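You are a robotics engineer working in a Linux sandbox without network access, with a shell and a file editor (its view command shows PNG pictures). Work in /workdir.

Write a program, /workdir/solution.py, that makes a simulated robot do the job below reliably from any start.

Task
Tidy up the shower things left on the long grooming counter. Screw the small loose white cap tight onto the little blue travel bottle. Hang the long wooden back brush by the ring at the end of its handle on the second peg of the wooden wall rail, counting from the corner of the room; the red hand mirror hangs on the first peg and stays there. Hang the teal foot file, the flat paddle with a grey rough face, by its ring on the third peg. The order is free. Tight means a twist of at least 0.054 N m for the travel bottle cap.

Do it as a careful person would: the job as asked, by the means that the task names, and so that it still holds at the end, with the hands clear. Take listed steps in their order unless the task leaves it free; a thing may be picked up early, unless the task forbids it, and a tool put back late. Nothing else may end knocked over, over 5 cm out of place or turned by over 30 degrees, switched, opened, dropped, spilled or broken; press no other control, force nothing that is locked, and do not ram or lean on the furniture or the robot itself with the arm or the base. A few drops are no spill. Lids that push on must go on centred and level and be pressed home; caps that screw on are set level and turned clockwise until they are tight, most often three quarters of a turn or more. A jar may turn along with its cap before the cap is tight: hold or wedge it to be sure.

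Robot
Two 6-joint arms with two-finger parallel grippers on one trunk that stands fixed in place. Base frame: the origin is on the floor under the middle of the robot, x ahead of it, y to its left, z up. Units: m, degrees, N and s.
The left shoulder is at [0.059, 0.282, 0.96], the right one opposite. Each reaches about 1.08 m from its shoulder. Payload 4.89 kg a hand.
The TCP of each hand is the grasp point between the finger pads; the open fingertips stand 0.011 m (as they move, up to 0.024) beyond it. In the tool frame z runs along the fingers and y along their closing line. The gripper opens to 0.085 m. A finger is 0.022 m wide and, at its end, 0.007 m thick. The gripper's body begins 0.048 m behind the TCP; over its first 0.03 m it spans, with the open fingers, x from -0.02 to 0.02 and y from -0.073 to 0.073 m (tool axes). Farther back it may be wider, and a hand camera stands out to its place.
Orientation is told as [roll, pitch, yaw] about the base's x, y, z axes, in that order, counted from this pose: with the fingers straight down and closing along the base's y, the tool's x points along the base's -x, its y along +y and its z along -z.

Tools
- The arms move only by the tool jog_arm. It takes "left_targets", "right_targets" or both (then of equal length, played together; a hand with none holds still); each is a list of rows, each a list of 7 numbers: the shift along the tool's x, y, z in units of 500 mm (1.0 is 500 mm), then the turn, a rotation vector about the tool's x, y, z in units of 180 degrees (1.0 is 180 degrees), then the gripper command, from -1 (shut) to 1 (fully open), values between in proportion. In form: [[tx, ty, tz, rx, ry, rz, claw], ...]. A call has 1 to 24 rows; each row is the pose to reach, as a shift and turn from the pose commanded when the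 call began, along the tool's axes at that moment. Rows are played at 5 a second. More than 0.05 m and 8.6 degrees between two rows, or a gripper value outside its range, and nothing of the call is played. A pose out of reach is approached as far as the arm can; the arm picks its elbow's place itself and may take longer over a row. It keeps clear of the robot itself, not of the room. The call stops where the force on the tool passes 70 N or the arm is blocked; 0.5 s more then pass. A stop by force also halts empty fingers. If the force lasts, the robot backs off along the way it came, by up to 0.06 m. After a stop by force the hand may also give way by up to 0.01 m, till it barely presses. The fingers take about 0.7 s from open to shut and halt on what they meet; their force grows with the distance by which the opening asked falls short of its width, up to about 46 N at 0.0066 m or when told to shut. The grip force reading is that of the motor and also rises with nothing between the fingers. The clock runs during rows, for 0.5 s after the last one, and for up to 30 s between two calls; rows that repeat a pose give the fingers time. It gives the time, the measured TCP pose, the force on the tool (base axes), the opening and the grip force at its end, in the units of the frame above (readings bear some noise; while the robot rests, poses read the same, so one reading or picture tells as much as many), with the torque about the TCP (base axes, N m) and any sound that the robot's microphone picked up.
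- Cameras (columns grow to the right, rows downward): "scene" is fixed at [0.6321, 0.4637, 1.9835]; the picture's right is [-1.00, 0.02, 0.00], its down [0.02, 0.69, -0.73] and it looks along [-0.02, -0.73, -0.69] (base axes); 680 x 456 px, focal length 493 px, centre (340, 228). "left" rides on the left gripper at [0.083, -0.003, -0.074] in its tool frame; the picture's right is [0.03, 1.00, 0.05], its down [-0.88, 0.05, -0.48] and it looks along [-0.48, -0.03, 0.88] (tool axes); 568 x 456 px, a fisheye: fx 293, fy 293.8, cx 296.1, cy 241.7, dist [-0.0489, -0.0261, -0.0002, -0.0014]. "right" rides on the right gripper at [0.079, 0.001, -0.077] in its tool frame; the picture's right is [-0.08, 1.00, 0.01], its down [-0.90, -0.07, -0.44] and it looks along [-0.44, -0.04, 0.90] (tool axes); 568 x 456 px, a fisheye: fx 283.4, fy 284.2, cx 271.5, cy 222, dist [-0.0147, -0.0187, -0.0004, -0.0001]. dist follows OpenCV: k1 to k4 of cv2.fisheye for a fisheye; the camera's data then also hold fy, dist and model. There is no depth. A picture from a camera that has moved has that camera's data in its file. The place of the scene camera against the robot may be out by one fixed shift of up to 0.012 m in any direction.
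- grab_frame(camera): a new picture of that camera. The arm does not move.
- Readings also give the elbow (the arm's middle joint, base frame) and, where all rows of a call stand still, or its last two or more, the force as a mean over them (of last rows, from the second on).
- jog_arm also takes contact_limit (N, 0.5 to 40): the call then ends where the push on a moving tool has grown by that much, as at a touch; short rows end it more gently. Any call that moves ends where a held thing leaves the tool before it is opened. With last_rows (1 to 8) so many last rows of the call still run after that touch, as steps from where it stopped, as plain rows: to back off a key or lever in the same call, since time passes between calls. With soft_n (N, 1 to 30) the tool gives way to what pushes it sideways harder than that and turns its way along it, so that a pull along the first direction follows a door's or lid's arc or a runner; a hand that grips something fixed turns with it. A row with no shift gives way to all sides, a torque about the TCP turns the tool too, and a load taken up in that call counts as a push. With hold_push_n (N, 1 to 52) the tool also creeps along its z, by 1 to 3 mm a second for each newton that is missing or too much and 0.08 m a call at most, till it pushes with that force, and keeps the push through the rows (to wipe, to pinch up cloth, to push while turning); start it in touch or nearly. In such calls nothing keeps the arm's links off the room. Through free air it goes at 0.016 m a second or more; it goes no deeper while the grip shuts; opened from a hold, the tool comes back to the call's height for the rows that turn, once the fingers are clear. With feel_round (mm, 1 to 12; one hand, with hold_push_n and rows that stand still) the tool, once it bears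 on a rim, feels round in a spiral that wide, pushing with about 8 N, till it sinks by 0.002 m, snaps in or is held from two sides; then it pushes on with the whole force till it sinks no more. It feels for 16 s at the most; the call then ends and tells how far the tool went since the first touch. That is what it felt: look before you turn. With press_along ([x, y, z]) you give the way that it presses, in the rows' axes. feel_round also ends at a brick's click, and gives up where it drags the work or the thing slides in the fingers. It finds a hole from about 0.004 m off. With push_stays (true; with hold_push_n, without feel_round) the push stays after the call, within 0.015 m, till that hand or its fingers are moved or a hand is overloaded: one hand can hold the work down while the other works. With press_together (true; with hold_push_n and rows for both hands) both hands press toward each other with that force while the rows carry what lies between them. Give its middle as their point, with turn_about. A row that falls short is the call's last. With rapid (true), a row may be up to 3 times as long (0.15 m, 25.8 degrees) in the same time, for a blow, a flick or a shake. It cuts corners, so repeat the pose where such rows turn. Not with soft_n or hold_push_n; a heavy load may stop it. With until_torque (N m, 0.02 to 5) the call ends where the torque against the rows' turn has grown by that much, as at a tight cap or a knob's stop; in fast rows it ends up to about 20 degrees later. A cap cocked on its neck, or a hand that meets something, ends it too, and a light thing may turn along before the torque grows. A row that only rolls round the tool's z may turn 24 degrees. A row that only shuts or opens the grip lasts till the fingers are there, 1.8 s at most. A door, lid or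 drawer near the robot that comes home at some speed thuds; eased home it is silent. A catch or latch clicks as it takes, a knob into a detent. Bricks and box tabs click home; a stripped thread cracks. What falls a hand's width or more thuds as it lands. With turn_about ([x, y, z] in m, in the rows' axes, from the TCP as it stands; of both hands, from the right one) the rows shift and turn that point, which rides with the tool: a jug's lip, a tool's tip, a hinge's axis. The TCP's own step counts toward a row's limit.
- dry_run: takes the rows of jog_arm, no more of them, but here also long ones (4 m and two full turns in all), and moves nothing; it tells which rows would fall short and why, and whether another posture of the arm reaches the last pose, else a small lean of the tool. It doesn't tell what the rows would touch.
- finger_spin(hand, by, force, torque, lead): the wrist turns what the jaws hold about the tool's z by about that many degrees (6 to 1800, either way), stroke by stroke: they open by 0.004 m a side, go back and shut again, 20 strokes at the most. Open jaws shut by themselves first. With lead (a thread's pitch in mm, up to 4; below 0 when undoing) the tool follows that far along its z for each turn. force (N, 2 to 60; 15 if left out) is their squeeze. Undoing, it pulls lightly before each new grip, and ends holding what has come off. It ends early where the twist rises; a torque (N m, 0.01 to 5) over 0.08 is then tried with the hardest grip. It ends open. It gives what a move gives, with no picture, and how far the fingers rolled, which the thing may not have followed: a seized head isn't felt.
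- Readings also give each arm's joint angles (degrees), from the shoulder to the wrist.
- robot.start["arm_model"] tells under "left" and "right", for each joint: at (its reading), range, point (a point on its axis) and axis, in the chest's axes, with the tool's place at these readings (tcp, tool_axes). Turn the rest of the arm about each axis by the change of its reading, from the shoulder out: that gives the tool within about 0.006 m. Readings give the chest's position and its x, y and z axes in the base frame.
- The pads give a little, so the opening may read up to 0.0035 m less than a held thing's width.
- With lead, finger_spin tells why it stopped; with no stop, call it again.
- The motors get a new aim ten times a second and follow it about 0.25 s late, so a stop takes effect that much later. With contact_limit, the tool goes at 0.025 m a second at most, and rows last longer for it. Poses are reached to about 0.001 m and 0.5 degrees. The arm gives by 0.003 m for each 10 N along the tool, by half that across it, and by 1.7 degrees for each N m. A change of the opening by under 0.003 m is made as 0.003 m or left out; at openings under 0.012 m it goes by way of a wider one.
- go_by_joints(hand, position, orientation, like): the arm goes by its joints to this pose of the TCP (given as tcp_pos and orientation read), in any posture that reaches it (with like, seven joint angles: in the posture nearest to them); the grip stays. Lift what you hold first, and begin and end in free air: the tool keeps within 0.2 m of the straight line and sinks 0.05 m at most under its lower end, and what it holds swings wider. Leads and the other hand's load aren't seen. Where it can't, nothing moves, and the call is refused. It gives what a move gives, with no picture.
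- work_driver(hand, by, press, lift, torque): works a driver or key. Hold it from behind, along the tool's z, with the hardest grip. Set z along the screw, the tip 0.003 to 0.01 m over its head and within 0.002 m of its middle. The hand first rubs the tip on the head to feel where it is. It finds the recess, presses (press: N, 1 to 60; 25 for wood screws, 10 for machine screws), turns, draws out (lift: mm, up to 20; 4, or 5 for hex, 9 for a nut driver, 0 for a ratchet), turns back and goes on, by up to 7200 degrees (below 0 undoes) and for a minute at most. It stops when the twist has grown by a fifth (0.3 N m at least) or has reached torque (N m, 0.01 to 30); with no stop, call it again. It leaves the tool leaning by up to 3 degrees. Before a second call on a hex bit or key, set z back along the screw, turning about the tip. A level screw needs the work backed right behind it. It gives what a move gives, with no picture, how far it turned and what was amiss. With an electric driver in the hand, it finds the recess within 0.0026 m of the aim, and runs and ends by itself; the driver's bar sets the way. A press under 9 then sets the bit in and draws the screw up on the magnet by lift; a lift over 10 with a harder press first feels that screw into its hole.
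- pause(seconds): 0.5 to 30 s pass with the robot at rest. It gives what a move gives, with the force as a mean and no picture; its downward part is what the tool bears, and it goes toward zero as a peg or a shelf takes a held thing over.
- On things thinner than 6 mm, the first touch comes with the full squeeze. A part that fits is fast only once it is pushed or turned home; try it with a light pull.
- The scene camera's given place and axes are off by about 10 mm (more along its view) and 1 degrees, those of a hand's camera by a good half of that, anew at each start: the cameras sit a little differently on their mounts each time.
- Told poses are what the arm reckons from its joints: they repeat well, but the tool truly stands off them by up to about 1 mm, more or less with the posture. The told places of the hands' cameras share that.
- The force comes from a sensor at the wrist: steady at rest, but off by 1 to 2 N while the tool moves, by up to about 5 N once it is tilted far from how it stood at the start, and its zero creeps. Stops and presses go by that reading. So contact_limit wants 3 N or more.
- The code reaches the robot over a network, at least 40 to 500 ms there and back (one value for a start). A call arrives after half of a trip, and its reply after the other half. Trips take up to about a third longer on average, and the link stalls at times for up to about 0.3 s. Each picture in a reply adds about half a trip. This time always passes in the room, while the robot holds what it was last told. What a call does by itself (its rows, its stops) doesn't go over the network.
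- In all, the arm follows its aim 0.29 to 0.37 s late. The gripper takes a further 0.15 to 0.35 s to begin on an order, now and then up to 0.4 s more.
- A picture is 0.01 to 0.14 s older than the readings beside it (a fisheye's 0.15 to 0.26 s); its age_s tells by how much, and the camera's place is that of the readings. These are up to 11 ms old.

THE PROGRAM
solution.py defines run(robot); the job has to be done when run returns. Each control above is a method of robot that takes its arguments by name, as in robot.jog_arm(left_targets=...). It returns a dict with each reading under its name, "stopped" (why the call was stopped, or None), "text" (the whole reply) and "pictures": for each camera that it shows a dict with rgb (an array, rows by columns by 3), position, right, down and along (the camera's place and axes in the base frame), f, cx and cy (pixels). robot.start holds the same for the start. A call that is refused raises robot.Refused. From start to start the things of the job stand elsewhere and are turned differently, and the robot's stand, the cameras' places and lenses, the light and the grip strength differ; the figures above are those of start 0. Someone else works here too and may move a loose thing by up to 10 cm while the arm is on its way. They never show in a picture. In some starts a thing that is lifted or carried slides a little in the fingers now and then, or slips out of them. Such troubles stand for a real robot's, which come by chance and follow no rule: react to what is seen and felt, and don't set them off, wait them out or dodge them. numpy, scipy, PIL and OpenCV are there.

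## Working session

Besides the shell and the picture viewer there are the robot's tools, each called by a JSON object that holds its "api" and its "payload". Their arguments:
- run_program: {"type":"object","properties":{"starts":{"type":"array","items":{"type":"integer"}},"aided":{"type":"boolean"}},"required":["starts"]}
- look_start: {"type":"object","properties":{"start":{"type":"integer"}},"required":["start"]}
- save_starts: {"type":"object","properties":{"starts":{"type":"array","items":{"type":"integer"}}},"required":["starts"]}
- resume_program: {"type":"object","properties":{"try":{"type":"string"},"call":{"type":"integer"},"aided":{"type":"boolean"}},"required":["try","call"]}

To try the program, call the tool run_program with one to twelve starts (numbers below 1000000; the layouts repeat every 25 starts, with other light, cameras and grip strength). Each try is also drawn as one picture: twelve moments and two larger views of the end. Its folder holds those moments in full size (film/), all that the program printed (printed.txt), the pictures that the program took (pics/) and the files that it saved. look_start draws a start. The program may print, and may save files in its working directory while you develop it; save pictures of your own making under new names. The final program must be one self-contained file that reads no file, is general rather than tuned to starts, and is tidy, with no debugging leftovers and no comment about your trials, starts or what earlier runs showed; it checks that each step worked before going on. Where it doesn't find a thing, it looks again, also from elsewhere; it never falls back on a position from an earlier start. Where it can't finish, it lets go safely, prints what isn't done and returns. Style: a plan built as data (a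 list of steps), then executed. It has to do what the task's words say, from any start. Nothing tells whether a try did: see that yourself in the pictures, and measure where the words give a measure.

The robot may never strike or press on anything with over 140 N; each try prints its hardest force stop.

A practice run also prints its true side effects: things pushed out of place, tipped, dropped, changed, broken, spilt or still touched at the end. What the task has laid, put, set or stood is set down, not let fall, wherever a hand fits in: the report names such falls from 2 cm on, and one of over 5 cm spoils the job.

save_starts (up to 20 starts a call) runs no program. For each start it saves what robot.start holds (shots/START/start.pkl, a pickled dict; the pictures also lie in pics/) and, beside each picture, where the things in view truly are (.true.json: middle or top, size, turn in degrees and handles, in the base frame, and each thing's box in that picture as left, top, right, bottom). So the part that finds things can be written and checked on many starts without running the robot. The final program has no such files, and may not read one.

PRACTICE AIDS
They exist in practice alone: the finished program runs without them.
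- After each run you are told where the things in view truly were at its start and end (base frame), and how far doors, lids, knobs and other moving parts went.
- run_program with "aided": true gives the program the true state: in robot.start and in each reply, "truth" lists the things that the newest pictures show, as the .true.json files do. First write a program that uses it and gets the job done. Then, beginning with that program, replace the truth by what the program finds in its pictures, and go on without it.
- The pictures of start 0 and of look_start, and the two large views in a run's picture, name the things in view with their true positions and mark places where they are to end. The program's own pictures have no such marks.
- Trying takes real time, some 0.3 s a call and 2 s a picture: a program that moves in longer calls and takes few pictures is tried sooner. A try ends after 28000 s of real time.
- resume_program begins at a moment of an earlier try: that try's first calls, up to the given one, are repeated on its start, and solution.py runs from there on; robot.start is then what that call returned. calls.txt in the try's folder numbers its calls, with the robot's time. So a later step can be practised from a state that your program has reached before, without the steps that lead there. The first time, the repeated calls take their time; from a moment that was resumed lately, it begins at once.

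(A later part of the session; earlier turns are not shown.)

View /workdir/pics/z.png

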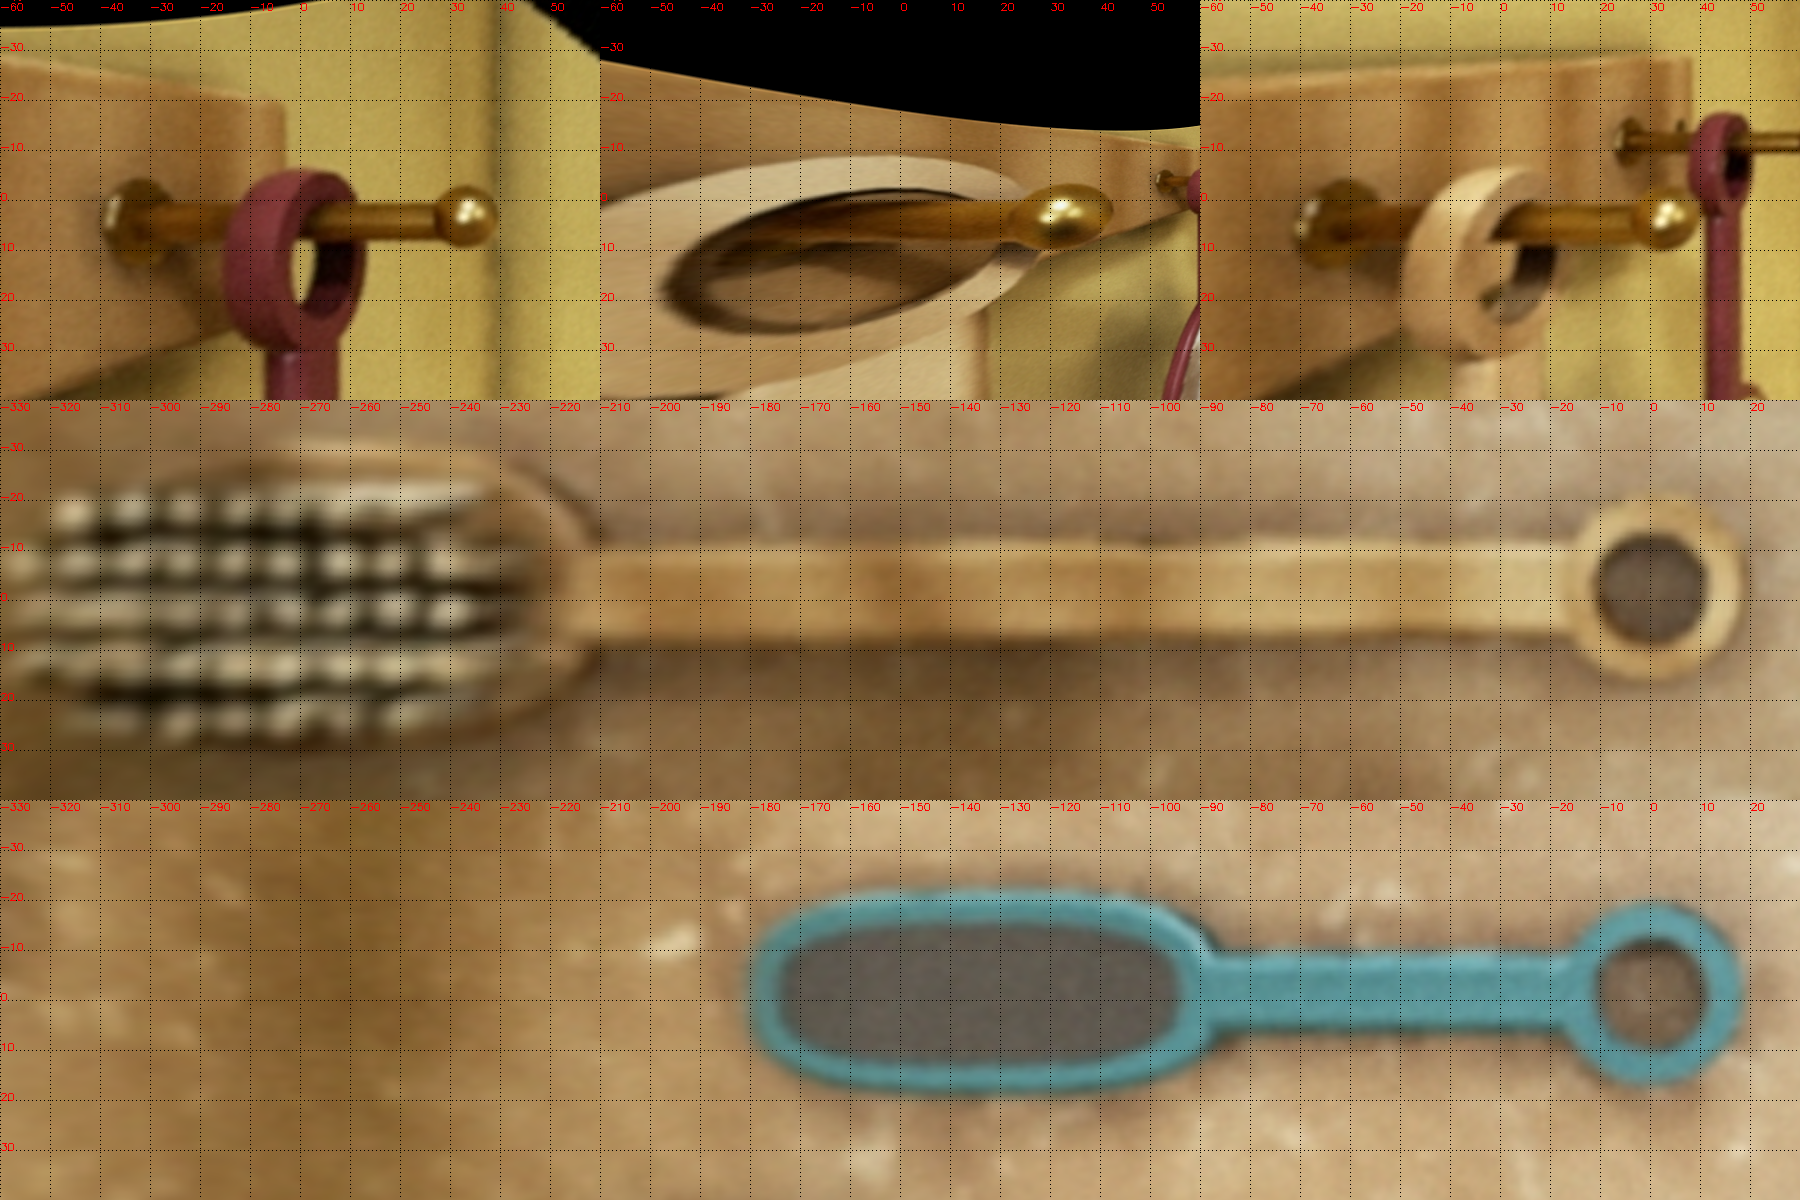

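```bash
cd /workdir && ls -la . dev runs shots | head -120 && cat dev/base.py && nproc && free -g
```

```text
.:
total 48
drwxr-xr-x  7 agent agent  4096 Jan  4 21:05 .
drwxr-xr-x 22 root  root   4096 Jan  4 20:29 ..
drwxr-xr-x  2 agent agent  4096 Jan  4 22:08 dev
drwxr-xr-x  2 agent agent  4096 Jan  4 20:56 pics
drwxr-xr-x 13 agent agent  4096 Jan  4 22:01 runs
drwxr-xr-x 16 agent agent  4096 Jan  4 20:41 shots
-rw-r--r--  1 agent agent 16964 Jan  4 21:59 solution.py
drwxr-xr-x  3 agent agent  4096 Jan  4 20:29 start0

dev:
total 100
drwxr-xr-x 2 agent agent 4096 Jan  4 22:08 .
drwxr-xr-x 7 agent agent 4096 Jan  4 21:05 ..
-rw-r--r-- 1 agent agent 6787 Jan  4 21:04 base.py
-rw-r--r-- 1 agent agent 2714 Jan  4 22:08 calib0.py
-rw-r--r-- 1 agent agent 2034 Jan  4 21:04 e1.py
-rw-r--r-- 1 agent agent  782 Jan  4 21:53 e10.py
-rw-r--r-- 1 agent agent 5120 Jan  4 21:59 e11.py
-rw-r--r-- 1 agent agent 1200 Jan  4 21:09 e2.py
-rw-r--r-- 1 agent agent 1279 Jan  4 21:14 e3.py
-rw-r--r-- 1 agent agent 1076 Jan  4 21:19 e4.py
-rw-r--r-- 1 agent agent  749 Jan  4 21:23 e5.py
-rw-r--r-- 1 agent agent 1167 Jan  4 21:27 e6.py
-rw-r--r-- 1 agent agent 2194 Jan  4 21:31 e7.py
-rw-r--r-- 1 agent agent 1581 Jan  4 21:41 e8.py
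-rw-r--r-- 1 agent agent 2136 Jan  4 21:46 e9.py
-rw-r--r-- 1 agent agent 5057 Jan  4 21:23 explib.py
-rw-r--r-- 1 agent agent  847 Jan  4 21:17 mont.py
-rw-r--r-- 1 agent agent  473 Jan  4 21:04 t1.py
-rw-r--r-- 1 agent agent 2672 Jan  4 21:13 t2.py
-rw-r--r-- 1 agent agent 1406 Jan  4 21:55 t3.py
-rw-r--r-- 1 agent agent  184 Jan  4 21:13 x7.npy

runs:
total 52
drwxr-xr-x 13 agent agent 4096 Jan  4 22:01 .
drwxr-xr-x  7 agent agent 4096 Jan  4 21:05 ..
drwxr-xr-x  4 agent agent 4096 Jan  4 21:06 002_start0
drwxr-xr-x  4 agent agent 4096 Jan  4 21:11 003_start0
drwxr-xr-x  4 agent agent 4096 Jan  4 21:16 004_start0
drwxr-xr-x  4 agent agent 4096 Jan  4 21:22 005_start0
drwxr-xr-x  4 agent agent 4096 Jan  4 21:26 006_start0
drwxr-xr-x  4 agent agent 4096 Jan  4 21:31 007_start0
drwxr-xr-x  4 agent agent 4096 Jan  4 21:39 008_start0
drwxr-xr-x  4 agent agent 4096 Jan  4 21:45 009_start0
drwxr-xr-x  4 agent agent 4096 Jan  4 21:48 010_start0
drwxr-xr-x  4 agent agent 4096 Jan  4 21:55 011_start0
drwxr-xr-x  4 agent agent 4096 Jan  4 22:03 012_start1

shots:
total 64
drwxr-xr-x 16 agent agent 4096 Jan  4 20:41 .
drwxr-xr-x  7 agent agent 4096 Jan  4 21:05 ..
drwxr-xr-x  3 agent agent 4096 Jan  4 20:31 0
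drwxr-xr-x  3 agent agent 4096 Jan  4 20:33 1
drwxr-xr-x  3 agent agent 4096 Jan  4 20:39 10
drwxr-xr-x  3 agent agent 4096 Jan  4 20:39 11
drwxr-xr-x  3 agent agent 4096 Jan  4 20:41 12
drwxr-xr-x  3 agent agent 4096 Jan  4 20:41 13
drwxr-xr-x  3 agent agent 4096 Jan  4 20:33 2
drwxr-xr-x  3 agent agent 4096 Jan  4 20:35 3
drwxr-xr-x  3 agent agent 4096 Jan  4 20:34 4
drwxr-xr-x  3 agent agent 4096 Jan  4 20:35 5
drwxr-xr-x  3 agent agent 4096 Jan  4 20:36 6
drwxr-xr-x  3 agent agent 4096 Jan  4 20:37 7
drwxr-xr-x  3 agent agent 4096 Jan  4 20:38 8
drwxr-xr-x  3 agent agent 4096 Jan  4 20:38 9
import numpy as np
import cv2
from scipy.spatial.transform import Rotation

UP = np.array([0.0, 0.0, 1.0])
FINGERS_DOWN = np.diag([-1.0, 1.0, -1.0])
MIRROR = np.diag([1.0, -1.0, 1.0])


def unit(v):
    v = np.asarray(v, float)
    return v / np.linalg.norm(v, axis=-1, keepdims=True)


def turn(axis, degrees):
    return Rotation.from_rotvec(unit(axis) * np.radians(degrees)).as_matrix()


def heading(degrees):
    return np.array([np.cos(np.radians(degrees)), np.sin(np.radians(degrees)), 0.0])


def frame(origin, z, x):
    """A pose with the given z axis and an x axis as near to x as can be."""
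    z = unit(z)
    y = unit(np.cross(z, x))
    return pose(origin, np.column_stack([np.cross(y, z), y, z]))


def pose(origin=(0, 0, 0), axes=np.eye(3)):
    result = np.eye(4)
    result[:3, :3], result[:3, 3] = axes, origin
    return result


def shifted(start, by):
    return pose(start[:3, 3] + by, start[:3, :3])


def carry(transform, points):
    return np.asarray(points) @ transform[:3, :3].T + transform[:3, 3]


def gap(a, b):
    """Distance in metres and angle in degrees between two poses."""
    cosine = (np.trace(a[:3, :3].T @ b[:3, :3]) - 1) / 2
    return np.linalg.norm(a[:3, 3] - b[:3, 3]), np.degrees(np.arccos(np.clip(cosine, -1, 1)))


def line(a, b, step=0.04, angle=7.5):
    """Poses along the straight way from a to b, without a."""
    distance, degrees = gap(a, b)
    count = max(1, int(np.ceil(max(distance / step, degrees / angle))))
    spin = Rotation.from_matrix(a[:3, :3].T @ b[:3, :3]).as_rotvec()
    return [pose(a[:3, 3] + (b[:3, 3] - a[:3, 3]) * k / count,
                 a[:3, :3] @ Rotation.from_rotvec(spin * k / count).as_matrix())
            for k in range(1, count + 1)]


class Chain:
    """Closed-form kinematics of one arm; the left arm is the right one's mirror image."""

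    def __init__(self, start, side):
        model = start["arm_model"][side]
        self.flip = np.eye(3) if side == "right" else MIRROR
        point = np.array(model["point"]) @ self.flip
        across, wrist = np.array(model["axis"][1]) @ self.flip, np.array(model["axis"][5]) @ self.flip
        self.root = point[0] + np.array(start["chest position"]) @ self.flip
        self.upper = np.linalg.norm(np.cross(point[3] - point[1], across))
        self.fore = np.linalg.norm(np.cross(point[4] - point[3], across))
        self.offset = abs((point[5] - point[0]) @ across)
        self.link = abs((point[6] - point[5]) @ wrist)
        self.hand = np.linalg.norm(np.cross(np.array(model["tcp"]) @ self.flip - point[5], wrist))
        self.limits = np.delete(np.array(model["range"]), 2, axis=0)

    def bones(self, joints):
        a = np.radians(joints)
        out = np.array([np.cos(a[0]), np.sin(a[0]), 0])
        across = np.array([-out[1], out[0], 0])
        elbow = self.root + self.upper * (out * np.sin(a[1]) + UP * np.cos(a[1]))
        wrist = elbow + self.fore * (out * np.sin(a[1] + a[2]) + UP * np.cos(a[1] + a[2]))
        dip = a[1] + a[2] - a[3]
        link = out * np.cos(dip) - UP * np.sin(dip)
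        z = -(out * np.sin(dip) + UP * np.cos(dip)) * np.sin(a[4]) + across * np.cos(a[4])
        x = -link * np.cos(a[5]) - np.cross(z, link) * np.sin(a[5])
        centre = wrist + self.offset * across + self.link * link
        return [v @ self.flip for v in (self.root, elbow, wrist, centre, across, z, x)]

    def forward(self, joints):
        *_, centre, _, z, x = self.bones(joints)
        return frame(centre + self.hand * z, z, x)

    def inverse(self, tool, wrist_sign=1):
        x, z, tcp = tool[:3, 0] @ self.flip, tool[:3, 2] @ self.flip, tool[:3, 3] @ self.flip
        centre = tcp - self.hand * z - self.root
        radius = np.hypot(centre[0], centre[1])
        if radius < self.offset + 0.02:
            return None
        swing = np.arctan2(centre[1], centre[0]) - np.arcsin(self.offset / radius)
        out = np.array([np.cos(swing), np.sin(swing), 0])
        across = np.array([-out[1], out[0], 0])
        bend = wrist_sign * np.arccos(np.clip(z @ across, -1, 1))
        dip = np.arctan2(-wrist_sign * (z @ out), -wrist_sign * z[2])
        link = out * np.cos(dip) - UP * np.sin(dip)
        roll = np.arctan2(-x @ np.cross(z, link), -x @ link)
        wrist = centre - self.link * link
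        ahead, height = wrist @ out, wrist[2]
        cosine = (ahead ** 2 + height ** 2 - self.upper ** 2 - self.fore ** 2) / (2 * self.upper * self.fore)
        if abs(cosine) > 1:
            return None
        elbow = np.arccos(cosine)
        lift = np.arctan2(ahead, height) - np.arctan2(self.fore * np.sin(elbow), self.upper + self.fore * cosine)
        joints = np.degrees([swing, lift, elbow, lift + elbow - dip, bend, roll])
        joints[3] = (joints[3] - self.limits[3, 0]) % 360 + self.limits[3, 0]
        return joints if np.all((joints >= self.limits[:, 0]) & (joints <= self.limits[:, 1])) else None


class View:
    """One picture with the geometry of its camera."""

    def __init__(self, picture):
        self.rgb = np.ascontiguousarray(picture["rgb"], dtype=np.uint8)
        self.eye = np.array(picture["position"], float)
        self.axes = np.column_stack([picture["right"], picture["down"], picture["along"]]).astype(float)
        self.focal = np.array([picture["f"], picture.get("fy", picture["f"])], float)
        self.centre = np.array([picture["cx"], picture["cy"]], float)
        self.fisheye = picture.get("model") == "fisheye"
        self.dist = np.array(picture["dist"], float) if self.fisheye else None

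    def _stretch(self, angle):
        return 1 + sum(k * angle ** (2 * n + 2) for n, k in enumerate(self.dist))

    def project(self, points):
        local = (np.asarray(points, float) - self.eye) @ self.axes
        if not self.fisheye:
            return local[..., :2] / np.maximum(local[..., 2:], 1e-6) * self.focal + self.centre
        radius = np.maximum(np.linalg.norm(local[..., :2], axis=-1, keepdims=True), 1e-9)
        angle = np.minimum(np.arctan2(radius, local[..., 2:]), 1.3)
        return local[..., :2] / radius * angle * self._stretch(angle) * self.focal + self.centre

    def rays(self, pixels):
        flat = (np.asarray(pixels, float) - self.centre) / self.focal
        if self.fisheye:
            radius = np.maximum(np.linalg.norm(flat, axis=-1, keepdims=True), 1e-9)
            angle = radius
            for _ in range(12):
                angle = np.minimum(radius / self._stretch(angle), 1.3)
            flat = flat / radius * np.tan(angle)
        return unit(np.concatenate([flat, np.ones_like(flat[..., :1])], axis=-1) @ self.axes.T)

    def on_plane(self, pixels, point, normal=UP):
        rays = self.rays(pixels)
        return self.eye + rays * (((point - self.eye) @ normal) / (rays @ normal))[..., None]
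2
               total        used        free      shared  buff/cache   available
Mem:               3           0           3           0           0           3
Swap:              0           0           0
```

```bash
cd /workdir && cat dev/explib.py dev/e11.py dev/calib0.py dev/mont.py
```

```text
import pickle, time


class Arm:
    def __init__(self, robot, side):
        self.robot, self.side = robot, side
        self.state = robot.start
        self.chain = Chain(robot.start if "arm_model" in robot.start else MODEL, side)
        self.claw = 1.0 if robot.start[side + "_width"] > 0.08 else -1.0

    def read(self, k):
        return self.state[f"{self.side}_{k}"]

    @property
    def tool(self):
        return pose(self.read("tcp_pos"), Rotation.from_euler("xyz", self.read("orientation"), degrees=True).as_matrix() @ FINGERS_DOWN)

    @property
    def joints(self):
        return np.delete(np.array(self.read("joint angles")), 2)

    def show(self, tag=""):
        s = self.state
        print(tag, "t", s["t"], self.read("tcp_pos"), self.read("orientation"), "F", self.read("contact_force"), "M", self.read("moment"), "w", self.read("width"), self.read("finger_force"), "stop", s["stopped"], list(s.get("pictures", {})))

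    def play(self, poses, width=None, **kw):
        if width is not None:
            self.claw = float(np.clip(width / 0.0425 - 1, -1, 1))
        ref = self.tool
        for i in range(0, len(poses), 24):
            rows = []
            for p in poses[i:i + 24]:
                d = np.linalg.inv(ref) @ p
                rows.append([*map(float, d[:3, 3] / 0.5), *map(float, Rotation.from_matrix(d[:3, :3]).as_rotvec() / np.pi), self.claw])
            self.state = self.robot.jog_arm(**{self.side + "_targets": rows}, **kw)
            ref = p
            if self.state["stopped"]:
                break
        return self.state["stopped"]

    def move(self, goal, width=None, step=0.04, angle=7.5, hold=0, **kw):
        return self.play(line(self.tool, goal, step, angle) + [goal] * hold, width, **kw)

    def grip(self, width, n=3):
        return self.play([self.tool] * n, width)

    def look(self, name, cam=None):
        r = self.robot.grab_frame(camera=cam or self.side)
        pickle.dump(dict(pic=r["pictures"][cam or self.side], tool=self.tool, truth=r.get("truth"), width=self.read("width")), open(name + ".pkl", "wb"))
        return r


def thing(state, name):
    return next(t for t in state["truth"] if name in t["name"])


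MODEL = {'arm_model': {'left': {'at': [0.46, -3.8, 0.0, 80.9, 77.11, 89.98, 0.48], 'range': [[-170.0, 170.0], [-95.0, 112.0], [0.0, 0.0], [2.0, 164.0], [-66.0, 273.0], [-170.0, 170.0], [-175.0, 175.0]], 'point': [[0.06, 0.42, 0.0], [0.0589, 0.282, 0.0], [0.0589, 0.282, 0.0], [0.0318, 0.4132, 0.4241], [0.4138, 0.4101, 0.5116], [0.4128, 0.2831, 0.5116], [0.5128, 0.2823, 0.4116]], 'axis': [[0.0, 0.0, -1.0], [0.0081, 1.0, 0.0], [0.0, 0.0, 0.0], [0.0081, 1.0, 0.0], [-0.0081, -1.0, 0.0], [1.0, -0.0081, 0.0002], [-0.0002, 0.0004, 1.0]], 'slides': [False, False, False, False, False, False, False], 'tcp': [0.5129, 0.2822, 0.2695], 'tool_axes': [[-1.0, -0.0003, -0.0002], [-0.0003, 1.0, -0.0004], [0.0002, -0.0004, -1.0]]}, 'right': {'at': [-22.53, -21.56, 0.0, 62.11, 40.49, 90.02, -22.46], 'range': [[-170.0, 170.0], [-95.0, 112.0], [0.0, 0.0], [2.0, 164.0], [-66.0, 273.0], [-170.0, 170.0], [-175.0, 175.0]], 'point': [[0.06, -0.42, 0.0], [0.1129, -0.2925, 0.0], [0.1129, -0.2925, 0.0], [-0.0816, -0.3537, 0.3953], [0.1538, -0.4513, 0.6931], [0.2024, -0.334, 0.6931], [0.2947, -0.3723, 0.593]], 'axis': [[0.0, 0.0, 1.0], [0.3832, 0.9237, 0.0], [0.0, 0.0, 0.0], [0.3832, 0.9237, 0.0], [-0.3832, -0.9237, 0.0], [-0.9237, 0.3832, 0.0011], [-0.0012, 0.0001, -1.0]], 'slides': [False, False, False, False, False, False, False], 'tcp': [0.2945, -0.3723, 0.451], 'tool_axes': [[-1.0, 0.0012, 0.0012], [0.0012, 1.0, 0.0001], [-0.0012, 0.0001, -1.0]]}}, 'chest position': [-0.0, 0.0001, 0.96]}


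def extra(state):
    keep = [l for l in state["text"].split("\n") if not l.startswith(("left_", "right_", "chest", "t:", "right joints", "left joints"))]
    return " | ".join(keep)


def dry(A, poses, claw=None):
    rows = []
    for p in poses:
        d = np.linalg.inv(A.tool) @ p
        rows.append([*map(float, d[:3, 3] / 0.5), *map(float, Rotation.from_matrix(d[:3, :3]).as_rotvec() / np.pi), A.claw if claw is None else claw])
    try:
        return A.robot.dry_run(**{A.side + "_targets": rows})
    except A.robot.Refused as e:
        return {"text": "REFUSED " + str(e)}


def goj(A, q):
    T = A.chain.forward(q)
    try:
        A.state = A.robot.go_by_joints(hand=A.side, position=[float(v) for v in T[:3, 3]], orientation=[float(v) for v in Rotation.from_matrix(T[:3, :3] @ FINGERS_DOWN.T).as_euler("xyz", degrees=True)], like=[float(v) for v in np.insert(q, 2, 0)])
        print("goj", np.round(q), "->", A.joints, A.state["t"], extra(A.state))
    except A.robot.Refused as e:
        print("goj", np.round(q), "REFUSED", e)


def tell(r, *names):
    for t in r["truth"]:
        if any(n in t["name"] for n in names):
            print("    ", t["name"], t.get("centre"), "yaw", t.get("yaw"), "tilt", t.get("tilt"), t.get("foot_top_z"), {k: v for k, v in t.items() if k not in ("name", "centre", "yaw", "tilt", "foot_top_z", "size", "box")})

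import itertools
EYE = np.array([0.08, 0.0, -0.077])


def joint_path(chain, a, b, step=0.04, angle=7.5):
    fine = [chain.forward(a + (b - a) * t) for t in np.linspace(0, 1, 241)]
    out, last = [], fine[0]
    for p, nxt in zip(fine[1:], fine[2:]):
        d, an = gap(last, nxt)
        if d > step or an > angle:
            out.append(p); last = p
    return out + [fine[-1]]


def swing(A, goal, width=None, **kw):
    q = A.chain.inverse(goal)
    assert q is not None, goal
    ps = joint_path(A.chain, A.chain.inverse(A.tool), q) + [goal]
    for i in range(0, len(ps), 23):
        A.play(ps[i:i + 23], width, **kw)
        if extra(A.state): print("   swing:", extra(A.state)); break


def run(robot):
    R = Arm(robot, "right"); L = Arm(robot, "left")
    S = robot.start
    p2, p3 = np.array(thing(S, "second")["top"]), np.array(thing(S, "third")["top"])
    z0 = thing(S, "back brush")["foot_top_z"][0]
    a = unit(p2 - p3); n = np.cross(UP, a)
    o = p2 - 0.33 * a - 0.05 * n; o[2] = z0
    room = pose(o, np.column_stack([a, n, UP]))
    pickle.dump(dict(room=room, start={k: v for k, v in S.items()}), open("start.pkl", "wb"))
    def cam(eye, yaw, lean, side=0):
        Rm = turn(UP, yaw) @ turn((0, 1, 0), -lean) @ turn((1, 0, 0), side) @ np.diag([1, -1, -1.])
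        return room @ pose(np.array(eye) - Rm @ EYE, Rm)
    def ok(T):
        q = R.chain.inverse(T)
        return q is not None and q[2] > 14 and abs(q[4]) < 151 and abs(q[5]) < 168
    swing(L, frame((0.40, 0.42, 1.30), -UP, (-1, 0, 0)))
    swing(R, shifted(R.tool, [0.08, 0.14, -0.06])); R.look("A1")
    for name, T in (("B1", cam((0.0, 0.62, 0.38), 180, 0)), ("B2", cam((0.15, 0.55, 0.33), 90, 5, -15)), ("B3", cam((0.05, 0.40, 0.30), 200, 10, 0)), ("B4", cam((0.15, 0.50, 0.30), 270, 50, 0))):
        if ok(T):
            swing(R, T); R.look(name)
        else: print("skip", name)
    def wall_axes(b, d, c=0):
        return room[:3, :3] @ turn((0, 1, 0), c) @ turn(UP, b) @ turn((1, 0, 0), d) @ frame((0, 0, 0), (0, -1, 0), UP)[:3, :3]
    for name, eye in (("R1", (0.08, 0.40, 0.48)), ("R2", (0.10, 0.22, 0.52)), ("R3", (0.24, 0.22, 0.50))):
        for back, b in itertools.product((0, 0.03, 0.06), (25, 30, 35, 40, 45, 50)):
            Rm = wall_axes(b, 5); T = pose(carry(room, eye) - a * back - Rm @ EYE, Rm)
            if ok(T):
                swing(R, T); R.look(name); print(name, back, b, R.joints); break
    for t in R.look("S1", "scene")["truth"] + R.state["truth"]:
        if "door" in t["name"] or "cabinet" in t["name"]: print(t)
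    hub = lambda yaw: room @ frame((0.12, 0.42, 0.16), -UP, heading(yaw))
    for key, peg, far in (("back brush", p2, 0.08), ("foot file", p3, 0.06)):
        k = key[0]
        swing(R, hub(-90))
        t = thing(R.look(k + "s", "scene"), key)
        for it in range(2):
            u = -heading(t["yaw"])
            ring = np.array(t["centre"]) + u * (t["size"][0] / 2 - 0.018); ring[2] = z0 + 0.0045
            G = frame(ring - u * far + UP * 0.02, -UP, u)
            H = shifted(G, UP * (0.10, 0.035)[it])
            swing(R, H if ok(H) else shifted(H, -a * 0.04), 0.04); t = thing(R.look(f"{k}h{it}"), key)
        R.move(G, step=0.005, contact_limit=4); R.show("down")
        R.grip(0, 1); R.show("grip"); R.look(k + "g")
        held = np.linalg.inv(R.tool) @ frame(ring, -UP, u)
        if R.move(shifted(R.tool, UP * 0.1 - a * 0.02), step=0.02): R.show("LOST"); R.look(k + "lost"); continue
        R.show("lift"); tell(R.look(k + "l"), key)
        swing(R, hub(-90))
        if R.read("width") < 0.005: R.show("LOST"); R.look(k + "lost"); continue
        tell(R.look(k + "t"), key)
        def tool(point, ang): return pose(point, wall_axes(*ang)) @ np.linalg.inv(held)
        mid = peg + [0, 0, -0.004]
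        grid = list(itertools.product(range(0, 46, 3), (0, 5, 10, 15), range(0, 41, 4)))
        th = next(g for g in sorted(grid, key=lambda g: np.hypot(g[0], g[1] - 10) + 0.3 * g[2]) if all(ok(tool(mid + n * s + UP * s * 0.17, g)) for s in (0, 0.07)))
        re = next(g for g in sorted(grid, key=lambda g: max(g[0] - 25, 0) ** 2 / 20 + 0.1 * g[0] + 0.5 * g[1] + g[2]) if ok(tool(mid, g)))
        print("thread", th, "release", re)
        swing(R, tool(mid + n * 0.16 - a * 0.06, th))
        if R.read("width") < 0.005: R.show("LOST"); R.look(k + "lost"); continue
        R.look(k + "p0")
        R.move(tool(mid + n * 0.07 + UP * 0.012, th), step=0.02, hold=1); R.show("front"); tell(R.look(k + "p1"), key)
        if R.read("width") < 0.005: R.show("LOST"); R.look(k + "lost"); continue
        stop = R.move(tool(mid, th), step=0.005, contact_limit=4); R.show("threaded"); R.look(k + "p2")
        R.move(tool(mid - UP * 0.002, re), step=0.005, angle=3, contact_limit=4); R.show("upright")
        R.move(tool(mid - UP * 0.016, re), step=0.002, contact_limit=3); R.show("lowered"); print("   by", carry(R.tool, held[:3, 3]) - mid); tell(R.look(k + "p3"), key)
        R.grip(0.036, 1)
        R.move(R.tool @ pose((0, 0, -0.09)), step=0.015); R.show("away"); print(extra(R.state)); tell(R.look(k + "p4"), key)
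    swing(R, hub(-90))
from base import *
import pickle, itertools, copy
from scipy.optimize import least_squares
def ortho(v,T,half,res):
    X,Y=np.meshgrid(np.arange(-half[0],half[0],res),np.arange(-half[1],half[1],res)); P=carry(T,np.stack([X,Y,0*X],-1))
    uv=v.project(P).astype(np.float32)
    return cv2.remap(v.rgb,uv[...,0],uv[...,1],cv2.INTER_CUBIC)
def fix(v,x):
    w=copy.copy(v); w.eye=v.eye+v.axes@x[:3]; w.axes=v.axes@Rotation.from_rotvec(x[3:6]).as_matrix(); return w
def calib(V,room):
    sift=cv2.SIFT_create(3000,contrastThreshold=0.008); F=[]; T=room@pose((0.2,0.5,0))
    for v in V:
        k,d=sift.detectAndCompute(cv2.cvtColor(ortho(v,T,(0.2,0.4),0.001),cv2.COLOR_RGB2GRAY),None)
        p=np.array([a.pt for a in k])-0.25; w=carry(T,np.c_[p*0.001-[0.2,0.4],np.zeros(len(p))]); F.append((v.project(w),w,d))
    pairs=[]
    for i,j in itertools.combinations(range(len(V)),2):
        m=np.array([(a.queryIdx,a.trainIdx) for a,b in cv2.BFMatcher().knnMatch(F[i][2],F[j][2],k=2) if a.distance<0.75*b.distance])
        m=m[np.linalg.norm(F[i][1][m[:,0]]-F[j][1][m[:,1]],axis=1)<0.04]
        pairs.append((i,j,F[i][0][m[:,0]],F[j][0][m[:,1]]))
    def res(x):
        W=[fix(v,x) for v in V]
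        return np.concatenate([(W[j].project(W[i].on_plane(a,room[:3,3]))-b).ravel() for i,j,a,b in pairs])
    x=np.zeros(6)
    for fs in (5,1,0.5): x=least_squares(res,x,loss='cauchy',f_scale=fs,x_scale=0.01).x
    print(np.round(x,4),np.median(abs(res(x))),len(res(x))//2); return x
if __name__=='__main__':
    ld=lambda n:pickle.load(open(f'../runs/012_start1/{n}.pkl','rb'))
    room=ld('start')['room']
    x=calib([View(ld(n)['pic']) for n in 'A1 B1 B2 B3 bh0 bh1 fh0 fh1 bt ft'.split()],room)
    G=lambda n:fix(View(ld(n)['pic']),x)
    def grid(im,res,half,st):
        im=im.copy()
        for i in np.arange(0,im.shape[1],st/res): im[::4,int(i)]=0; cv2.putText(im,str(round((i*res-half[0])*1000)),(int(i),10),0,0.35,(255,0,0))
        for i in np.arange(0,im.shape[0],st/res): im[int(i),::4]=0; cv2.putText(im,str(round((i*res-half[1])*1000)),(0,int(i)),0,0.35,(255,0,0))
        return im
    top=[grid(ortho(G(n),room@frame((a,0.05,0.484),(-1,0,0),(0,1,0)),(0.06,0.04),0.0002),0.0002,(0.06,0.04),0.01)[:400,:600] for n,a in (('bp3',0.44),('bp3',0.33),('fp3',0.33))]
    rows=[np.hstack(top)]
    S=ld('start')['start']
    for n,key in (('B2','back brush'),('B3','foot file')):
        t=[t for t in S['truth'] if key in t['name']][0]; u=-heading(t['yaw']); c=np.array(t['centre']); c[2]=room[2,3]+0.009
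        rows.append(grid(ortho(G(n),frame(c+u*(t['size'][0]/2-0.018-0.15),-UP,u),(0.18,0.04),0.0002),0.0002,(0.33,0.04),0.01)[:400,:1800])
    cv2.imwrite('../pics/z.png',np.vstack(rows)[...,::-1])
import pickle,cv2,sys,numpy as np
# usage: mont.py run cols scale crop(l,t,r,b|-) names...
run,cols,scale,crop=sys.argv[1],int(sys.argv[2]),float(sys.argv[3]),sys.argv[4]
import glob
run=glob.glob(f'/workdir/runs/{run}_*')[0]
ims=[]
for n in sys.argv[5:]:
    im=cv2.imread(glob.glob(f'{run}/pics/{n}_*.png')[0])[...,::-1] if n.isdigit() else pickle.load(open(f'{run}/{n}.pkl','rb'))['pic']['rgb']
    if crop!='-':
        l,t,r,b=map(int,crop.split(',')); im=im[t:b,l:r]
    else: im=im[:,:568]
    im=cv2.resize(np.ascontiguousarray(im),None,fx=scale,fy=scale,interpolation=cv2.INTER_CUBIC if scale>1 else cv2.INTER_AREA)
    cv2.putText(im,n,(3,14),0,0.5,(255,255,0),1); ims.append(im)
while len(ims)%cols: ims.append(ims[0]*0)
cv2.imwrite('/workdir/pics/z.png',np.vstack([np.hstack(ims[i:i+cols]) for i in range(0,len(ims),cols)])[...,::-1])
```

```bash
cd /workdir && ls runs/012_start1 && python3 dev/mont.py 012 3 1 - A1 B1 B2 B3 bh0 bh1 && cp pics/z.png pics/z1.png && python3 dev/mont.py 012 3 1 - bp0 bp1 bp2 fp0 fp1 fp4 && cp pics/z.png pics/z2.png; python3 - <<'E'
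import cv2,numpy as np,pickle
ims=[]
for s in range(14):
    S=pickle.load(open(f'/workdir/shots/{s}/start.pkl','rb'))
    im=cv2.resize(S['pictures']['scene']['rgb'],None,fx=0.7,fy=0.7,interpolation=cv2.INTER_AREA); cv2.putText(im,str(s),(5,20),0,0.7,(255,0,0),2); ims.append(im)
ims+= [ims[0]*0]*2
cv2.imwrite('/workdir/pics/z3.png',np.vstack([np.hstack(ims[i:i+4]) for i in range(0,16,4)])[...,::-1])
E
```

```text
A1.pkl
B1.pkl
B2.pkl
B3.pkl
S1.pkl
bg.pkl
bh0.pkl
bh1.pkl
bl.pkl
bp0.pkl
bp1.pkl
bp2.pkl
bp3.pkl
bp4.pkl
bs.pkl
bt.pkl
calls.txt
fg.pkl
fh0.pkl
fh1.pkl
film
film.png
fl.pkl
fp0.pkl
fp1.pkl
fp2.pkl
fp3.pkl
fp4.pkl
fs.pkl
ft.pkl
pics
printed.txt
solution.py
start.pkl
```

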